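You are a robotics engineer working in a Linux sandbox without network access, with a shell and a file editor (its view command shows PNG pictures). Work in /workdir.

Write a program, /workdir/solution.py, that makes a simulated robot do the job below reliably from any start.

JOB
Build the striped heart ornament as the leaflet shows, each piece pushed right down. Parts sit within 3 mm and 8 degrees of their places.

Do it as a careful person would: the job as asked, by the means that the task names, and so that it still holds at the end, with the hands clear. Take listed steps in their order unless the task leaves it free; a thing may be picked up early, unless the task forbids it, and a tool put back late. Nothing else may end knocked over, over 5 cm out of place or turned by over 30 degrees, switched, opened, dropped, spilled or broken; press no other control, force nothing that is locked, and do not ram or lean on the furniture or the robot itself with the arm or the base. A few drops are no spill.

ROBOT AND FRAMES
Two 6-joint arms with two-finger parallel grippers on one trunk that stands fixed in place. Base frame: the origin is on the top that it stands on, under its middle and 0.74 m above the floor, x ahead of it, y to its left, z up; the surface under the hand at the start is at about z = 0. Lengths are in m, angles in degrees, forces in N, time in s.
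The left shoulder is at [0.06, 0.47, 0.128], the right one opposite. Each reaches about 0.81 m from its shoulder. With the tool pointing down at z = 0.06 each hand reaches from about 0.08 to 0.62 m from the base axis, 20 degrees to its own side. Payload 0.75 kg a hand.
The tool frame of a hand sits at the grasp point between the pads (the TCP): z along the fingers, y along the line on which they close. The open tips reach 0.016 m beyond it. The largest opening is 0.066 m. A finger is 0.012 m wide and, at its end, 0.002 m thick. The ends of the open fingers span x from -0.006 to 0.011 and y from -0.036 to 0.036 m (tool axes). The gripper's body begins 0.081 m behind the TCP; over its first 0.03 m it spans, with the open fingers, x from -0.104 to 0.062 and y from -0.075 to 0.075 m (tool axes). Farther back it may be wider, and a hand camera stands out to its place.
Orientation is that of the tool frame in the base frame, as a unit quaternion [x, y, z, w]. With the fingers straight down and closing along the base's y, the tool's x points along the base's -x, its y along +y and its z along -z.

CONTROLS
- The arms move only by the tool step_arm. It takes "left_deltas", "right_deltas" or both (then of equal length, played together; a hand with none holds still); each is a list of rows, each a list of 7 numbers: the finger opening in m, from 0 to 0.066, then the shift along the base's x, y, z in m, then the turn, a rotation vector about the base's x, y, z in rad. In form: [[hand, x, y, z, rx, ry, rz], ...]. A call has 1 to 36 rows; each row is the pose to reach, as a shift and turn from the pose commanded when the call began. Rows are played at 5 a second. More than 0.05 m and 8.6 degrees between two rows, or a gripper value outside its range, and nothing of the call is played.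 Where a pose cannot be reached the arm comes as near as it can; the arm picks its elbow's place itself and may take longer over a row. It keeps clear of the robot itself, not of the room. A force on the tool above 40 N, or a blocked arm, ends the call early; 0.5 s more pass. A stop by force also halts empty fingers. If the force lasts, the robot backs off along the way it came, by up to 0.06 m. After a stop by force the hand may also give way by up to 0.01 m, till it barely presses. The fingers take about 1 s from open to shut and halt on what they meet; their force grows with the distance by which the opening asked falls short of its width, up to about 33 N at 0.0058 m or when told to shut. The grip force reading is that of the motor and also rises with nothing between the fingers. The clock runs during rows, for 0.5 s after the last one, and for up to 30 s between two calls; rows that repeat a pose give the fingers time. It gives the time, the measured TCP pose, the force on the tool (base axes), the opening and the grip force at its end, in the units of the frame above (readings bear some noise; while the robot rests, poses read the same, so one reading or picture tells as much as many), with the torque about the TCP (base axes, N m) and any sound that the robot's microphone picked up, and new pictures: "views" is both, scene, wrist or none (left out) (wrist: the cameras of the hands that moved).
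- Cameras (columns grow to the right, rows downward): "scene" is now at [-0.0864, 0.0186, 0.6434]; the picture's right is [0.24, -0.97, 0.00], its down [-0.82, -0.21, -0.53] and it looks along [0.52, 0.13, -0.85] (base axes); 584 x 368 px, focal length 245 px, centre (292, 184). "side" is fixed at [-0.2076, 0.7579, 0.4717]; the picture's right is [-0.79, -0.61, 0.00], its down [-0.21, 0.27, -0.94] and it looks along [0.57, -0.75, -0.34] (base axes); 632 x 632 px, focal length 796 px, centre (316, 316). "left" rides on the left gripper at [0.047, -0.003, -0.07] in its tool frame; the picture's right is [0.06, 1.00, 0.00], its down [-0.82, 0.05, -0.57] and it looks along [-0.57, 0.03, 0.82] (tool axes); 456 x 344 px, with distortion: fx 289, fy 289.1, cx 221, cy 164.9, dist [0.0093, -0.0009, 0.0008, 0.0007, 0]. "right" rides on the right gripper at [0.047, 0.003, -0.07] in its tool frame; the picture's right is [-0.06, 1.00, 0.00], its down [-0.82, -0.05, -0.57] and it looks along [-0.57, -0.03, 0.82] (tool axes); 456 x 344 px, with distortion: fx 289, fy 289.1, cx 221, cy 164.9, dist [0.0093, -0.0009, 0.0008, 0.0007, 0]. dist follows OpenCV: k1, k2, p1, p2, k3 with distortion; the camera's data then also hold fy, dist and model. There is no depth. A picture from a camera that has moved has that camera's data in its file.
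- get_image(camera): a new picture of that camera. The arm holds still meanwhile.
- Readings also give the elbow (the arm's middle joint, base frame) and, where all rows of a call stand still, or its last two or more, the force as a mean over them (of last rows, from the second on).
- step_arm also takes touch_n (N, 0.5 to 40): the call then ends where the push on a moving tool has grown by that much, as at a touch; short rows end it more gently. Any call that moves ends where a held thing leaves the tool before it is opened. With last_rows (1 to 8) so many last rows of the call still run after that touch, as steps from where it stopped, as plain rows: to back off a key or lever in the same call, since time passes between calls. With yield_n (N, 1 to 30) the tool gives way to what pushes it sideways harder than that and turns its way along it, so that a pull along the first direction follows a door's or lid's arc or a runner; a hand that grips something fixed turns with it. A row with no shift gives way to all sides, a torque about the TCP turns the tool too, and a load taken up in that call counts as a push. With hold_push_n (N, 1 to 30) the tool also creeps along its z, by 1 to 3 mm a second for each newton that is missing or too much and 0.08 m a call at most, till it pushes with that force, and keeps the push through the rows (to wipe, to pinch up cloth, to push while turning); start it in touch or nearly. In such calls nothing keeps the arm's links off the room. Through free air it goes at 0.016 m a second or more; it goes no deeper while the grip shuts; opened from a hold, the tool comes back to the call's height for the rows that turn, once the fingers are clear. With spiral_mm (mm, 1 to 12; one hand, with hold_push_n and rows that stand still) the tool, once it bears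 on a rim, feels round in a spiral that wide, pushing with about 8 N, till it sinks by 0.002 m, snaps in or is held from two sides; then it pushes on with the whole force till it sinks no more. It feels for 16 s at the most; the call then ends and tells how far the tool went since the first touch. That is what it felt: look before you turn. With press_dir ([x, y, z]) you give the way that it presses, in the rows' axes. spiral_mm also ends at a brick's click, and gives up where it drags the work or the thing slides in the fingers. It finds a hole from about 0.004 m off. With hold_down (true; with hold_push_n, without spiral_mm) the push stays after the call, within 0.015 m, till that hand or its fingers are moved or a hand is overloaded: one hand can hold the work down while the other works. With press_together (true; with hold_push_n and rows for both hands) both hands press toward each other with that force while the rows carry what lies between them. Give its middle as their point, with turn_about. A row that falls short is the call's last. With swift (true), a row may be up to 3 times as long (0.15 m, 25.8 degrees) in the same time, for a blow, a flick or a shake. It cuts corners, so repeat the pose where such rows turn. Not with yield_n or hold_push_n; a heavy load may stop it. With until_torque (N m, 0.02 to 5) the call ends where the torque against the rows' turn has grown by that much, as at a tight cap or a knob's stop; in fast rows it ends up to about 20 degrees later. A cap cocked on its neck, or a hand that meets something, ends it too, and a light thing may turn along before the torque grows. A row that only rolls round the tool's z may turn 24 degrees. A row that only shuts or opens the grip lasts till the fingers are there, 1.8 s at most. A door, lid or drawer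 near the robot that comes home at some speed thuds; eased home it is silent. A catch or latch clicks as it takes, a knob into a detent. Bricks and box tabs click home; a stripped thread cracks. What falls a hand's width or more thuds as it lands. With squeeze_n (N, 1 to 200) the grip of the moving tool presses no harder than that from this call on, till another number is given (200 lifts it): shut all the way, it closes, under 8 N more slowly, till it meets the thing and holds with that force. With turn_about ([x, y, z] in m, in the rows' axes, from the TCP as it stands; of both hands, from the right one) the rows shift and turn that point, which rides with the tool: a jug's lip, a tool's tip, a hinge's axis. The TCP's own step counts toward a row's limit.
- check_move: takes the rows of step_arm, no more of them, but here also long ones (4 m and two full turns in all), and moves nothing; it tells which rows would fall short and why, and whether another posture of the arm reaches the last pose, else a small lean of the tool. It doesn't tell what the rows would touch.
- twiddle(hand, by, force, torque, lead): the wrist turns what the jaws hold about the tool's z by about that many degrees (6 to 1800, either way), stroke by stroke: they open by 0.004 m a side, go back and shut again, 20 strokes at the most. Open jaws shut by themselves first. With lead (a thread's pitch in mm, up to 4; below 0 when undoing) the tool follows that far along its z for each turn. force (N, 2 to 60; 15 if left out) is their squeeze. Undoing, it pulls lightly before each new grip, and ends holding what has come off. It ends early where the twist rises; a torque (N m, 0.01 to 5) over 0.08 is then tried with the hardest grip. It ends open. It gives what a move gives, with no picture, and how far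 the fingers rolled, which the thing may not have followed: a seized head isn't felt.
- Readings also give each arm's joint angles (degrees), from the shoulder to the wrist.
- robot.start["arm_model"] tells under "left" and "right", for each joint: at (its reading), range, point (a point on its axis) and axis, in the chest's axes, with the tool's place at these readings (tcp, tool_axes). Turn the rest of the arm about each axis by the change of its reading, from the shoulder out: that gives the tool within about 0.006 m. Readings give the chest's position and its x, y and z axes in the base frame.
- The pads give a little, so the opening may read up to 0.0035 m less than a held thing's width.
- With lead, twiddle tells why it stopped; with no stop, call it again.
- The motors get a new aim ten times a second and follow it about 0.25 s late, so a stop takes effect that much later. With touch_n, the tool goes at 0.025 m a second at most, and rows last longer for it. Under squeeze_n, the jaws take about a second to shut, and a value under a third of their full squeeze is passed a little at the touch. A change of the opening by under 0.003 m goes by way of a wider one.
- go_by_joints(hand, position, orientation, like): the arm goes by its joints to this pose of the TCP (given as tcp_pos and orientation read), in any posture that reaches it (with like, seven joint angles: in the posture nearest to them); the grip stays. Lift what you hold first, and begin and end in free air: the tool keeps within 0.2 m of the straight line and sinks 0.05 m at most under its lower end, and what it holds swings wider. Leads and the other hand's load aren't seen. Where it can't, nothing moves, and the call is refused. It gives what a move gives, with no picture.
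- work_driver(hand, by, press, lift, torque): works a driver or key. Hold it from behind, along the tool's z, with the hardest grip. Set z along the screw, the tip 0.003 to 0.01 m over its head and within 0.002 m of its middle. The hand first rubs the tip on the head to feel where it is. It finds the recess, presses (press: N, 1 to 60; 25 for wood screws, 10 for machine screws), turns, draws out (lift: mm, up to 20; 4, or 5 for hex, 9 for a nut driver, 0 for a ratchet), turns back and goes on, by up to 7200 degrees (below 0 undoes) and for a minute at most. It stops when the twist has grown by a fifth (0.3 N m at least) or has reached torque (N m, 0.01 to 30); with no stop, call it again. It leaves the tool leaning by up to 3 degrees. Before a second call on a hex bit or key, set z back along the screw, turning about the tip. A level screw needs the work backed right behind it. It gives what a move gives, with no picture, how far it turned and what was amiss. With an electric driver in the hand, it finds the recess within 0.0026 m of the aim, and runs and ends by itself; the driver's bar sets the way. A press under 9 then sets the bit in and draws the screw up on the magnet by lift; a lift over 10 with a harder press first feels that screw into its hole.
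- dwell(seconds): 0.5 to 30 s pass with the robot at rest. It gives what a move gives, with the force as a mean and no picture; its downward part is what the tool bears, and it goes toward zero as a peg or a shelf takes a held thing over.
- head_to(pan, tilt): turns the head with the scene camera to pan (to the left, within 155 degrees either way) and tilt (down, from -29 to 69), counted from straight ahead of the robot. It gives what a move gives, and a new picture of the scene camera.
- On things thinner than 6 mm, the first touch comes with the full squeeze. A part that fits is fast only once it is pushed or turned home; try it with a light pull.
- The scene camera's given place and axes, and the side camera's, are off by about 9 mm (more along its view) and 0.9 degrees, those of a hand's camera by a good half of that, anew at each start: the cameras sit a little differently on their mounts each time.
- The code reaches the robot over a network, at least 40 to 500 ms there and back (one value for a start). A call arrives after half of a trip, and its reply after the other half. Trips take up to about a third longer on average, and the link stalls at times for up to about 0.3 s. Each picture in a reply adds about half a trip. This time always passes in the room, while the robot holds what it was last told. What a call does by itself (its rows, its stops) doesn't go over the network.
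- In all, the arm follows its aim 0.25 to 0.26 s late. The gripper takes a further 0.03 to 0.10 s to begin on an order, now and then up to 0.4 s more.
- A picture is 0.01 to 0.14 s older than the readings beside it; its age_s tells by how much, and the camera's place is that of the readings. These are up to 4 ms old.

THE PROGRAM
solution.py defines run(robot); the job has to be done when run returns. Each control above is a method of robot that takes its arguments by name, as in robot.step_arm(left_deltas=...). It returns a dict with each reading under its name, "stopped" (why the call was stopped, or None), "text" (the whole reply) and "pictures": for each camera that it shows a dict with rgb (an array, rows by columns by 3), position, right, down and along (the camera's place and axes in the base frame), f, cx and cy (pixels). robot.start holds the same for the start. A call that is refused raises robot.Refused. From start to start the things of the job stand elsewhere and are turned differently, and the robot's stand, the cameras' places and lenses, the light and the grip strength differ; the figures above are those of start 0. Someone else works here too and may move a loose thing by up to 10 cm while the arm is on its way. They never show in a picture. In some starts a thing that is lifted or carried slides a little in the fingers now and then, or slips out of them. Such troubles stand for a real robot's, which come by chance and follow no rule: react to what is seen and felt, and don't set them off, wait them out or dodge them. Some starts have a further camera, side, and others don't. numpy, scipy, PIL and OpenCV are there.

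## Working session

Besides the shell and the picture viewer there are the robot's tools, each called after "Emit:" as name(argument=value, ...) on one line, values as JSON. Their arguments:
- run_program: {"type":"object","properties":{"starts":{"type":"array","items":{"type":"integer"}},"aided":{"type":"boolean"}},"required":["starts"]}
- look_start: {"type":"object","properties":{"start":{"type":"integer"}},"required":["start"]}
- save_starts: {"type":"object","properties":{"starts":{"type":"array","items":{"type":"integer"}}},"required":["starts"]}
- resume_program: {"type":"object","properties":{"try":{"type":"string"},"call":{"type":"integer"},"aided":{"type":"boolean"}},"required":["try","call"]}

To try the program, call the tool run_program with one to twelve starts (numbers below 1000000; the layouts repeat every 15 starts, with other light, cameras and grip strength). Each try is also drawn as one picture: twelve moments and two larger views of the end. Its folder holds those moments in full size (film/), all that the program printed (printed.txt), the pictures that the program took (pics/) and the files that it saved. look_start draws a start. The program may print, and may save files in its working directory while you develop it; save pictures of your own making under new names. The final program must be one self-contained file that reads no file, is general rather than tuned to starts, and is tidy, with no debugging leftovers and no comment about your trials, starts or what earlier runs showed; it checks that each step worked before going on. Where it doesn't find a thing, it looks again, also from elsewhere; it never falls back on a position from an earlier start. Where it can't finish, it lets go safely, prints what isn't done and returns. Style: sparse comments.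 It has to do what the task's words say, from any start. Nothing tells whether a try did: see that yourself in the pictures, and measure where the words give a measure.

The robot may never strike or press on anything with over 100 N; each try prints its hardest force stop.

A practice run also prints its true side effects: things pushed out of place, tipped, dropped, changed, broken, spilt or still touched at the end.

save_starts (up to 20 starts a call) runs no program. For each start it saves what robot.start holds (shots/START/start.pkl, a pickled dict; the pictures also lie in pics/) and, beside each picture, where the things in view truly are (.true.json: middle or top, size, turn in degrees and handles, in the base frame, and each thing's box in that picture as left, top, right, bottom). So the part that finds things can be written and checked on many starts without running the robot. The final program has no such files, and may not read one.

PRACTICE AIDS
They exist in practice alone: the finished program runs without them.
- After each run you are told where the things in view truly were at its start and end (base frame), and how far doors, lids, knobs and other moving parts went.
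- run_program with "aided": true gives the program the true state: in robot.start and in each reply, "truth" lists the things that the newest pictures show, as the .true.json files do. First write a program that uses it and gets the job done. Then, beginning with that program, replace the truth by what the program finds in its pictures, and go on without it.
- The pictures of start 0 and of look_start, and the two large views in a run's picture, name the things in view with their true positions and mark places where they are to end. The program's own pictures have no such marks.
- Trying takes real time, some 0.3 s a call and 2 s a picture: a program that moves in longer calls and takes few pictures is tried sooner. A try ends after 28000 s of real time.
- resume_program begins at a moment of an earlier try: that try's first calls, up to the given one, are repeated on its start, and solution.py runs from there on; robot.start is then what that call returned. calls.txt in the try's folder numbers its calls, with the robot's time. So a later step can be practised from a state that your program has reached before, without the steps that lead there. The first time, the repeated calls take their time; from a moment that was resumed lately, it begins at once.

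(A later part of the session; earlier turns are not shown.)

```bash
cd /workdir; cat src/c_vision.py src/h_scout.py
```

```text
# ---------------------------------------------------------------- pictures

# log(red / green) and log(blue / green) against the bench's wood, in the light and in the shade
PAINTS = {"purple": ((0.11, 0.8), (0.16, 0.6)), "blue": ((-0.38, 0.61), (-0.29, 0.5)),
          "pink": ((0.12, 0.36), (0.22, 0.28)), "red": ((0.87, 0.44), (0.65, 0.38)),
          "teal": ((-0.9, 0.33), (-0.65, 0.28)), "grey": ((-0.2, 0.3), (-0.13, 0.21)),
          "wood": ((-0.06, 0.08), (0.07, -0.09))}

Outline = namedtuple("Outline", "points pixels normals rim kind stretch sliver")


def sample(image, pixels, method=cv2.INTER_LINEAR):
    pixels = pixels.astype(np.float32)
    return cv2.remap(image, pixels[..., 0], pixels[..., 1], method, borderMode=cv2.BORDER_REPLICATE)


def nearness(steps, reach):
    return np.exp(-0.5 * (steps / reach) ** 2) * (np.abs(steps) <= reach)


def neighbours(line):
    """How far inward and outward of each point the next parallel edge of an outline lies."""
    normals, pixels = line.normals.astype(np.float32), line.pixels.astype(np.float32)
    across, along = (axes @ pixels.T for axes in (normals, normals[:, ::-1] * np.float32([1, -1])))
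    across, along = (places - places.diagonal()[:, None] for places in (across, along))
    beside = (np.abs(along) < 5) & (np.abs(normals @ normals.T) > 0.8)
    return (across.min(1, keepdims=True, where=beside & (across < -2), initial=-np.inf),
            across.max(1, keepdims=True, where=beside & (across > 2), initial=np.inf))


class View:
    """A picture, with the readings of both arms at that moment."""

    def __init__(self, camera, picture, readings):
        self.camera, self.readings = camera, readings
        self.rgb = np.asarray(picture["rgb"])
        self.size = np.array(self.rgb.shape[1::-1])
        self.read = read_camera(picture)
        self.focal = np.array([picture["f"], picture.get("fy", picture["f"])])
        self.middle = np.array([picture["cx"], picture["cy"]])
        self.lens = picture.get("dist", np.zeros(5))
        self.covered = np.zeros(self.rgb.shape[:2], np.uint8)
        self.maps = {}

    def project(self, points):
        x, y = (points[:, :2] / np.maximum(points[:, 2:], 2 * MM)).T
        k1, k2, p1, p2, k3 = self.lens
        r = x * x + y * y
        radial = r * (k1 + r * (k2 + r * k3))
        bend = np.stack([x * radial + 2 * p1 * x * y + p2 * (r + 2 * x * x),
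                         y * radial + 2 * p2 * x * y + p1 * (r + 2 * y * y)], 1)
        return (np.stack([x, y], 1) + bend * (r < 2.5)[:, None]) * self.focal + self.middle

    def shows(self, pixels, border=3):
        inside = ((pixels > border) & (pixels < self.size - 1 - border)).all(-1)
        x, y = np.moveaxis(np.clip(pixels, 0, self.size - 1).astype(int), -1, 0)
        return inside & (self.covered[y, x] == 0)

    def cover(self, solids, margin):
        mask = np.zeros_like(self.covered)
        for solid, T in solids:
            corners = apply(T, solid.corners)
            corners = corners[corners[:, 2] > 2 * MM]
            if len(corners) > 2:
                cv2.fillConvexPoly(mask, cv2.convexHull(self.project(corners).round().astype(np.int32)), 1)
        mask[[0, -1]] = mask[:, [0, -1]] = 1
        self.covered = cv2.dilate(mask, np.ones((2 * margin + 1,) * 2, np.uint8))

    def smoothed(self):
        return cv2.GaussianBlur(self.rgb.astype(np.float32), (0, 0), 0.7)

    @cached_property
    def channels(self):
        return self.smoothed() @ np.float32([[0.33, 0.33, 0.33], [1, -1, 0], [0.5, 0.5, -1]]).T

    @cached_property
    def tones(self):
        r, g, b = np.moveaxis(np.log(self.smoothed() + 8), 2, 0)
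        tones = np.dstack([r - g, b - g, (r + g + b) / 3])
        wood = tones[(r - b > 0.25) & (g - b > 0.15) & (r - g < 0.45)]
        return tones - (np.median(wood, 0) if len(wood) > 0.02 * r.size else np.float32([0.2, -0.32, 4.76]))

    @cached_property
    def light(self):
        return self.tones[..., 2].copy()

    def paint_distance(self, colour):
        lit, shaded = PAINTS[colour]
        u, v = self.tones[..., 0] - lit[0], self.tones[..., 1] - lit[1]
        du, dv = shaded[0] - lit[0], shaded[1] - lit[1]
        t = np.clip((u * du + v * dv) / (du * du + dv * dv), 0, 1)
        return np.hypot(u - t * du, v - t * dv)

    @cached_property
    def nearest_paints(self):
        return np.sort([self.paint_distance(colour) for colour in PAINTS], 0)[:2].copy()

    def likeness(self, colour):
        """How much each pixel looks like the colour, from 0 to 1."""
        if colour not in self.maps:
            if colour in PAINTS:
                own, (nearest, second) = self.paint_distance(colour), self.nearest_paints
                value = sigmoid((np.minimum(np.where(own > nearest, nearest, second), 0.35) - own) / 0.03)
            elif colour == "black":
                value = sigmoid((-0.5 - self.light) / 0.1)
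            elif colour == "stone":
                value = self.likeness("grey") * sigmoid((self.light + 0.8) / 0.1)
            else:
                value = self.likeness("stone") * (0.4 + 0.6 * sigmoid((self.light - 0.15) / 0.06))
            self.maps[colour] = value.astype(np.float32)
        return self.maps[colour]

    @cached_property
    def ridges(self):
        """Edge strength from 0 to 255 for eight directions of the edge's normal."""
        gx, gy = (cv2.Sobel(self.channels, -1, *d) / 8 for d in ((1, 0), (0, 1)))
        across = [norm(gx * np.cos(a) + gy * np.sin(a), axis=2) for a in np.arange(8) * np.pi / 8]
        strength = np.array([np.maximum(across[k] - across[k - 4], 0) for k in range(8)], np.float32)
        return (255 * strength / (strength + 5)).astype(np.uint8)

    def hints(self, colour):
        """Over 0.5 where the middle of a thing may be: near its colour or, for bare wood, near edges."""
        if colour:
            return cv2.dilate(cv2.blur(self.likeness(colour), (3, 3)), np.ones((11, 11)))
        return cv2.dilate(self.ridges.max(0), np.ones((31, 31))) / np.float32(255)

    def outline(self, shape, T, screens=(), backdrops=(), clip=True):
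        """A shape's edge points, less those behind a screen or before a backdrop; all in the camera's frame."""
        table, eye = shape.table, inv(T)[:3, 3]
        sight = eye - table[:, :3]
        sight *= self.focal[0] / (sight * sight).sum(1, keepdims=True)
        facing = np.einsum("nk,nfk->fn", sight, table[:, 6:12].reshape(-1, 2, 3))
        widths, sharp, kind = facing * table[:, 15:17].T, table[:, 17] > 0, table[:, 18]
        rim = facing.prod(0) < 0
        shown = rim | sharp & (widths.min(0) > 3)
        far = shown & (kind == BORE)
        if far.any():
            exits = table[far, :2] - 2 * table[far, 2:3] * sight[far, :2] / sight[far, 2:]
            shown[far] = (exits @ shape.passage.planes[:, :2].T + shape.passage.planes[:, 3]).max(1) < -norm(eye) / 80
        index = np.flatnonzero(shown)
        points = apply(T, table[index, :3])
        keep = points[:, 2] > 0.02
        if clip:
            keep &= self.shows(self.project(points))
        index, points = index[keep], points[keep]
        rays, keep = unit(points), np.ones(len(index), bool)
        hiding = [(solid, T, -0.2 * MM, 0) for solid in shape.solids if len(shape.solids) > 1]
        hiding += [(*part, 0.7 * MM, 6 * MM) for part in screens] + [(*part, MM, -1) for part in backdrops]
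        for solid, U, margin, short in hiding:
            centre = apply(U, solid.centre)
            near = keep & (centre @ centre - (rays @ centre) ** 2 < (solid.radius + MM) ** 2)
            near &= (kind[index] != BORE) | (U is not T)
            if near.any():
                V = inv(U)
                keep[near] = ~solid.blocks(V[:3, 3], apply(V, points[near] - short * rays[near]), margin)
        index = index[keep]
        worn = shape.rounding * MM * (sharp & (kind == BODY)) * 2 * np.abs(unit(facing.T).prod(1))
        points = apply(T, table[index, :3] - worn[index, None] * table[index, 12:15])
        pixels = self.project(points)
        along, out = (self.project(points + 1e-4 * table[index, k:k + 3] @ T[:3, :3].T) - pixels for k in (3, 12))
        normals = unit(along[:, ::-1] * [1, -1])
        normals *= np.where((normals * out).sum(1) < 0, -1, 1)[:, None]
        sliver = widths.max(0) * (sharp & (widths.max(0) <= 3))
        return Outline(points, pixels, normals, rim[index], kind[index], shape.stretch[index], sliver[index])

    def across(self, image, line, steps, method=cv2.INTER_LINEAR):
        pixels = line.pixels[:, None] + steps[:, None] * line.normals[:, None]
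        aside = line.normals[:, None, ::-1] * [1, -1]
        return sum(sample(image, pixels + k * aside, method) for k in (-1, 0, 1)) / 3

    def colour_steps(self, line, colour, reach):
        """How far along each normal the colour ends, and whether it does."""
        depth = 5
        steps = np.arange(-int(reach.max()) - depth, int(reach.max()) + depth + 1.0)
        total = self.across(self.likeness(colour), line, steps).cumsum(1)
        drop = (2 * total[:, depth:-depth] - total[:, :-2 * depth] - total[:, 2 * depth:]) / depth
        steps = steps[depth:-depth] + 0.5
        drop *= nearness(steps, reach + 1)
        moves = steps[drop.argmax(1)]
        seen = self.shows(line.pixels + moves[:, None] * line.normals)
        return moves, (drop.max(1) > 0.25) & line.rim & (line.kind == BODY) & seen

    def edge_steps(self, line, colour, reach):
        """How far along each normal the nearest fitting edge lies, and whether there is one."""
        steps = np.arange(-int(2 * np.max(reach)) - 4, int(2 * np.max(reach)) + 5) / 2
        profile = self.across(self.channels, line, steps, cv2.INTER_CUBIC)
        change = profile[:, 4:-2] - profile[:, 2:-4]
        slope = norm(change, axis=2)
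        before, here, after = slope[:, :-2], slope[:, 1:-1], slope[:, 2:]
        fitting = np.ones(here.shape)
        if colour:
            like = self.across(self.likeness(colour), line, steps)
            inside, outside = like[:, :-8], like[:, 8:]
            fitting = 0.25 + np.where(line.rim[:, None], np.maximum(inside - outside, 0), inside * outside)
        if colour == "white":
            fitting[~line.rim] = 1
        fitting[line.kind == TRIM] = 1
        fitting[line.kind == HOLE] = change[line.kind == HOLE, 1:-1, 0] < 0
        fitting[line.kind == BORE] = change[line.kind == BORE, 1:-1, 0] > 0
        steps = steps[4:-4]
        peaks = (here > before) & (here >= after) & (here > 2.5)
        if np.max(reach) > 2:
            inward, outward = neighbours(line)
            peaks &= (steps > np.minimum(inward / 2, -2)) & (steps < np.maximum(outward / 2, 2))
        merit = peaks * here * fitting * nearness(steps, reach)
        best = np.arange(len(merit)), merit.argmax(1)
        bend = np.minimum(before[best] - 2 * here[best] + after[best], -1e-6)
        found = merit[best] > 0
        bloom = 0.12 * line.rim * bool(colour)
        return (steps[best[1]] + 0.25 * (before[best] - after[best]) / bend + bloom) * found, found

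    def confirms(self, line, colour):
        """The share of an outline that lies on fitting edges: in all, and in its worst direction."""
        moves, found = self.edge_steps(line, colour, 2)
        found &= np.abs(moves) < 1 + 0.15 * MM * self.focal[0] / line.points[:, 2]
        if colour in PAINTS:
            like = self.across(self.likeness(colour), line, np.array([-4.0, -2, 2, 4]))
            painted = (like[:, :3].max(1) > 0.3) & ~(line.rim & (like[:, 2:].min(1) > 0.6))
            found &= painted | (line.kind != BODY)
        whole, part = (normals.T @ normals for normals in (line.normals, line.normals[found]))
        ratio = np.linalg.solve(whole + 4 * np.eye(2), part + 4 * found.mean() * np.eye(2))
        return found.mean(), np.linalg.eigvals(ratio).real.min()

    def agreement(self, line, colour, shifts):
        """For each of some shifts of an outline: the shares of it that agree and that are in view."""
        def at(pixels):
            x, y = (np.clip(pixels[..., k] + 0.5, 0, self.size[k] - 1).astype(int) for k in (0, 1))
            return y * self.size[0] + x

        def contrast(image, which):
            step = 1.5 * line.normals[which]
            return image.take(at(pixels[:, which] - step)) - image.take(at(pixels[:, which] + step))

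        moved = line.points + shifts[:, None]
        pixels = line.pixels + self.focal * (moved[..., :2] / moved[..., 2:] - line.points[:, :2] / line.points[:, 2:])
        places = at(pixels)
        direction = np.round(np.arctan2(line.normals[:, 1], line.normals[:, 0]) * 8 / np.pi).astype(int) % 8
        merit = self.ridges.take(direction * self.covered.size + places) / np.float32(255)
        rim, hole = line.rim & (line.kind == BODY), line.kind == HOLE
        if colour:
            merit[:, rim] = 0.4 * merit[:, rim] + 0.6 * contrast(self.likeness(colour), rim)
        merit[:, hole] = 0.4 * merit[:, hole] + 0.6 * np.clip(1.5 * contrast(self.light, hole), -1, 1)
        weights = np.where(rim | hole, 1, 0.4)
        seen = (self.covered.take(places) == 0) * weights / max(weights.sum(), 1)
        return np.array([(seen * merit).sum(1), seen.sum(1)])
# ---------------------------------------------------------------- looking

TOUR = [(0.32, 0.03), (0.3, 0.1), (0.44, 0.1), (0.44, 0.28), (0.22, 0.28), (0.16, 0.08), (0.3, 0.18), (0.32, 0.0)]
SURE = 0.7
LIKELY = 0.55
LEAN = spread(0.15, 0.15, 0.1, 0.7, 0.7, 1.2)
NUDGED = spread(0.2, 0.2, 0, 0, 0, 0.1)
DOWEL_PLAY = spread(0, 0, 0, 1.6, 1.6, 2.5)
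SLAT_PLAY = spread(0, 0, 0, 0, 0, 6)
SEATED = spread(0.5, 0.5, 0.15, 0.4, 0.4, 2)


class Scout:
    """Finds the things and keeps track of them."""

    def __init__(self, robot):
        self.base = Thing("base", BASE, "stone")
        self.base.seat = np.eye(4)
        self.board = Thing("board", BOARD, tracked=False)
        self.leaflet = Thing("leaflet", LEAFLET, "white", tracked=False)
        self.holder = Thing("dowel holder", HOLDER, tracked=False)
        self.pieces = make_pieces(self.base)
        self.dowel = self.pieces[0]
        self.world = World([self.base, self.board, self.leaflet, self.holder] + self.pieces, robot.start)
        self.robot, self.arms = robot, Arms(robot, self.world)
        self.finger_views = [view for view in self.world.take(robot.start) if view.camera in HANDS]
        self.pans = itertools.cycle((0, 15, -15))

    def overview(self, turn_head=False):
        for hand in HANDS:
            self.arms.park(hand)
        if turn_head:
            return self.world.take(self.robot.head_to(pan=next(self.pans), tilt=57))
        return self.arms.picture("scene")

    def viewpoints(self, hand, point, *reaches):
        room = Room(self.world, hand, other_parked=True)
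        return [T for reach in reaches for T in viewpoints(self.world.mount(hand), point, reach)
                if room.reaches(T, 7) and room.gap(T, WIDE) >= AMPLE]

    def visit(self, hand, viewpoint):
        self.arms.park(OTHER[hand])
        return self.arms.travel(hand, viewpoint, opening=WIDE)

    def tour(self):
        """Pictures from all over the bench, in postures as unlike as can be."""
        views = []
        for hand in HANDS:
            used = [self.world.readings[hand].q]

            def novelty(T):
                q = joints_for(hand, T)
                return norm((q - used) * [1, 1, 1, 0.7, 1, 0.4], axis=1).min() - 0.1 * abs(q[5] - used[-1][5])

            for x, y in TOUR:
                options = self.viewpoints(hand, np.array([x, y * SIDE[hand], 0.02]), 0.34, 0.39)
                if options:
                    views += self.visit(hand, max(options, key=novelty))
                    used.append(self.world.readings[hand].q)
        return views

    def close_views(self, point, reach, steepness=0.82, hands=HANDS):
        """Two slanting pictures of a point from different sides, by the nearer hand if it can."""
        screens = [part for thing in self.world.tracked() for part in thing.shape.at(self.world.pose(thing))]
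        for hand in sorted(hands, key=lambda hand: bool(self.arms.held(hand)) - point[1] * SIDE[hand]):
            options = []
            for T in self.viewpoints(hand, point, reach, reach + 0.06):
                eye = (T @ self.world.mount(hand))[:3, 3]
                side = unit(eye - point)
                near = point[None] + 0.06 * side
                if not any(solid.blocks(apply(inv(U), eye), apply(inv(U), near), 0.01)[0] for solid, U in screens):
                    options.append((T, side, 3 * norm(eye - point) + 4 * abs(side[2] - steepness)))
            if options:
                views, last = [], np.zeros(3)
                for _ in range(2):
                    here = self.world.readings[hand].q
                    T, last, _ = min(options, key=lambda option: option[2] + 3 * max(option[1] @ last, 0.6)
                                     + norm(joints_for(hand, option[0]) - here) / 400)
                    views += self.visit(hand, T)
                self.world.see(views)
                return views
        return []

    def candidates(self, views, thing, area=BENCH, rests=None, floor=0):
        if not views:
            return []
        poses = stances(thing.shape, thing.shape.rests[:rests], [floor], np.clip(0.6 / thing.shape.radius, 7.5, 15))
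        return [pose for score, pose in self.world.search(views, thing, poses, area, not floor) if score > 0.15]

    def plausibility(self, piece):
        """Nil if the piece would reach into something, and less than one if nothing known bears it."""
        def gap(without):
            others = [part for thing in self.world.known() if thing not in without and not thing.lost
                      for part in thing.shape.at(self.world.pose(thing))]
            return Obstacles(others + [(FLOOR, shift(z=-BOARD_TOP))]).gap(piece.shape.at(piece.pose))

        return (gap([piece, piece.support, self.holder, self.board]) > -5 * MM) * (0.85 + 0.15 * (gap([piece]) < 6 * MM))

    def identify(self, piece, views, near):
        """Works out how a piece lies near a pose, flat or else propped up; tells how well that fits."""
        shape, area, poses = piece.shape, near[:2, 3] + np.array([[-0.02], [0.02]]), [near]
        flat = [stances(shape, [rest], [0], 5) for rest in shape.rests]
        propped = [stances(shape, [turn("y", slant) @ rest for slant in (15, 30, 45)], (0, 0.01, 0.025), 7.5)
                   for rest in shape.rests]
        for ways in (flat, propped):
            poses += [pose for way in ways for _, pose in self.world.search(views, piece, way, area, ways is flat)[:1]]
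            sighting = self.world.choose(views, piece, poses, LOOSE)
            score = quality(sighting) * (sighting.count > 60) * self.plausibility(piece)
            if not 0.25 < score < SURE:
                break
            poses = [piece.pose]
        return score

    def locate(self, piece, leads, views=None):
        """Follows some leads till one shows the piece for sure, or else takes the best."""
        best, least = None, LIKELY
        for near in leads:
            piece.pose = None
            shown = views or self.close_views(near[:3, 3], 0.23 if self.world.surveyed else 0.3)
            score = self.identify(piece, shown, near) if shown else 0
            if score > least:
                best, least = piece.pose, score
            if score > SURE:
                return
            piece.pose = None
        if best is not None:
            self.world.put(piece, best, 0.4 * LOOSE)

    def seat_under(self, piece, pose):
        seats = [seat for seat in free_seats(self.world, piece) if norm((pose - self.base.pose @ seat)[:2, 3]) < 0.012]
        return seats[0] if seats else None

    def leads(self, piece, last):
        """Places to look at closely: on the seat, along the way that the piece came, and then anywhere."""
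        if last is not None:
            seat = self.seat_under(piece, last)
            if seat is not None:
                yield self.base.pose @ seat
            ends = np.array([T[:3, 3] for T in (last, piece.origin) if T is not None])
            views, area = self.overview(), surroundings(ends, 0.14)
            if piece.colour:
                yield from self.candidates(views, piece, area)[:2]
            for x, y, _ in np.linspace(ends[0], ends[-1], 1 + int(norm(ends[0] - ends[-1]) / 0.15)):
                views += self.close_views(np.array([x, y, 0.02]), 0.3)
            yield from self.candidates(views, piece, area)[:3]
            if seat is not None:
                yield self.base.pose @ shift(z=piece.stroke) @ seat
        if piece.colour:
            yield from self.candidates(self.overview(), piece)[:1]
        yield from self.candidates(self.tour(), piece)[:4]

    def find(self, piece):
        last, piece.pose, piece.lost, piece.accessible = piece.pose, None, False, False
        self.world.surveyed = self.dowel.pose is not None
        self.locate(piece, self.leads(piece, last))
        self.world.surveyed, piece.origin = self.dowel.pose is not None, None

    def glance(self, scene):
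        """Takes a first guess at the things from one picture of the head."""
        world = self.world
        for thing in world.things:
            thing.pose = None
        world.forget_errors()
        world.put(self.leaflet, world.search(scene, self.leaflet, stances(LEAFLET, LEAFLET.rests, [0], 4, 0))[0][1], FLAT)
        for thing in [self.base] + [piece for piece in self.pieces if piece.colour]:
            for pose in self.candidates(scene, thing, rests=1, floor=BOARD_TOP)[:1]:
                world.put(thing, pose, FLAT if thing is self.base else LOOSE)
        if self.base.pose is None:
            raise Setback("the base is not to be seen")
        world.see(scene, trust=0.03)

    def settle(self, views, thing, near, reach):
        poses = stances(thing.shape, thing.shape.rests, [0], 1, heading(near))
        self.world.put(thing, self.world.search(views, thing, poses, near[:2, 3] + [[-reach], [reach]])[0][1], FLAT)

    def level(self, thing):
        """A thing that stands nearly flat on the ground does so exactly, and so tells which way is up."""
        place = thing.pose[:3, 3]
        flat = shift(*place[:2], self.world.ground(place[None])[0] - thing.shape.foot(np.eye(4)))
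        flat = flat @ turn("z", heading(thing.pose))
        if distance(flat, thing.pose) < 3 * MM and angle_between(flat, thing.pose) < 0.1 / thing.shape.radius:
            self.world.put(thing, flat, LOOSE if thing is self.dowel else FLAT)

    def survey(self):
        """Finds the things, and learns the errors of the arms and cameras from them."""
        world, scene = self.world, self.overview(turn_head=True)
        self.glance(scene)
        for view in self.finger_views:
            world.see_fingers(view)
        # arms whose errors are not yet known keep farther from the leaflet
        leaflet, self.leaflet.pose = self.leaflet.pose, self.leaflet.pose @ shift(-0.04)
        views = self.tour()
        self.leaflet.pose = leaflet
        for view in views:
            world.see([view], trust=0.03)
        views += scene
        sightings = world.recalibrate(self.finger_views, views)
        if quality(sightings[self.base]) < SURE:
            raise Setback("the pictures do not agree on the base")
        self.settle(views, self.leaflet, shift(*leaflet[:3, 3]) @ turn("z", heading(self.base.pose) % 180 - 90), 0.06)
        self.leaflet.pose = self.leaflet.pose @ shift(-5 * MM)
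        self.settle(views, self.board, self.base.pose, 0.1)
        doubtful = [piece for piece in self.pieces if piece not in sightings or quality(sightings[piece]) < SURE + 0.1]
        for piece in doubtful:
            piece.lost = True
        for piece in reversed(doubtful):
            if piece.pose is not None:
                self.locate(piece, [piece.pose], views)
            if piece.pose is None:
                area = surroundings(apply(self.board.pose, BOARD.corners), -0.02) if piece is self.dowel else BENCH
                self.locate(piece, self.candidates(views, piece, area, rests=1)[:3], views)
        for piece in world.tracked():
            self.level(piece)
        world.surveyed = self.dowel.pose is not None
        if world.surveyed:
            foot = shift(*self.dowel.pose[:2, 3], BOARD_TOP + 0.01)
            world.put(self.holder, foot @ turn("z", heading(self.dowel.pose)), FLAT)
        world.recalibrate(self.finger_views, views)

    def unsettle(self, deviations=SEATED):
        """Allows for what a touch may have done to the parts that are in."""
        self.world.loosen(self.base, NUDGED)
        for piece in self.pieces:
            if piece.seat is not None:
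                relative, sole = inv(piece.support.seat) @ piece.seat, shift(*piece.sole)
                askew = [inv(piece.support.pose @ relative) @ piece.pose @ twin for twin in piece.shape.twins]
                play, doubt = (DOWEL_PLAY, LEAN) if piece is self.dowel else (SLAT_PLAY, deviations)
                kept = nudge(np.clip(twist_of(max(askew, key=np.trace)), -play, play))
                self.world.put_on(piece, piece.support, relative @ sole @ kept @ inv(sole), doubt, sole)

    def check_base(self, sightings):
        if not self.base.lost and sightings[self.base].count > 80 and sightings[self.base].share < 0.3:
            self.base.lost = True
            raise Setback("the base is not where it was")

    def find_base(self):
        world, last, scene = self.world, self.base.pose, self.overview()
        stack = [piece for piece in self.pieces if piece.seat is not None]
        for piece in stack:
            piece.lost = True
        for pose in self.candidates(scene, self.base, surroundings(last[None, :3, 3], 0.14), floor=BOARD_TOP)[:1]:
            world.put(self.base, min((pose @ twin for twin in BASE.twins), key=lambda T: angle_between(T, last)), FLAT)
        self.unsettle()
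        if self.base.lost:
            raise Setback("the base is not to be seen")
        world.see(scene)
        self.close_views(self.base.pose[:3, 3], 0.36)

    def review(self, wanted):
        """Checks from the head whether pieces were moved, and makes sure of where the wanted one is."""
        world, scene = self.world, self.overview()
        lying = [piece for piece in self.pieces if piece in world.tracked() and piece.colour and piece.seat is None]
        sightings = world.fit(scene, lying + [self.base], reach=3).sightings
        self.check_base(sightings)
        for piece in lying:
            if sightings[piece].count > 30 and sightings[piece].share < 0.4:
                for pose in self.candidates(scene, piece, surroundings(piece.pose[None, :3, 3], 0.12))[:1]:
                    piece.pose, piece.lost = pose, True
        for piece in self.pieces:
            if piece.lost or piece is wanted and piece.pose is None:
                self.find(piece)
        if wanted.pose is None:
            raise Setback(f"the {wanted.name} is not to be seen")
```

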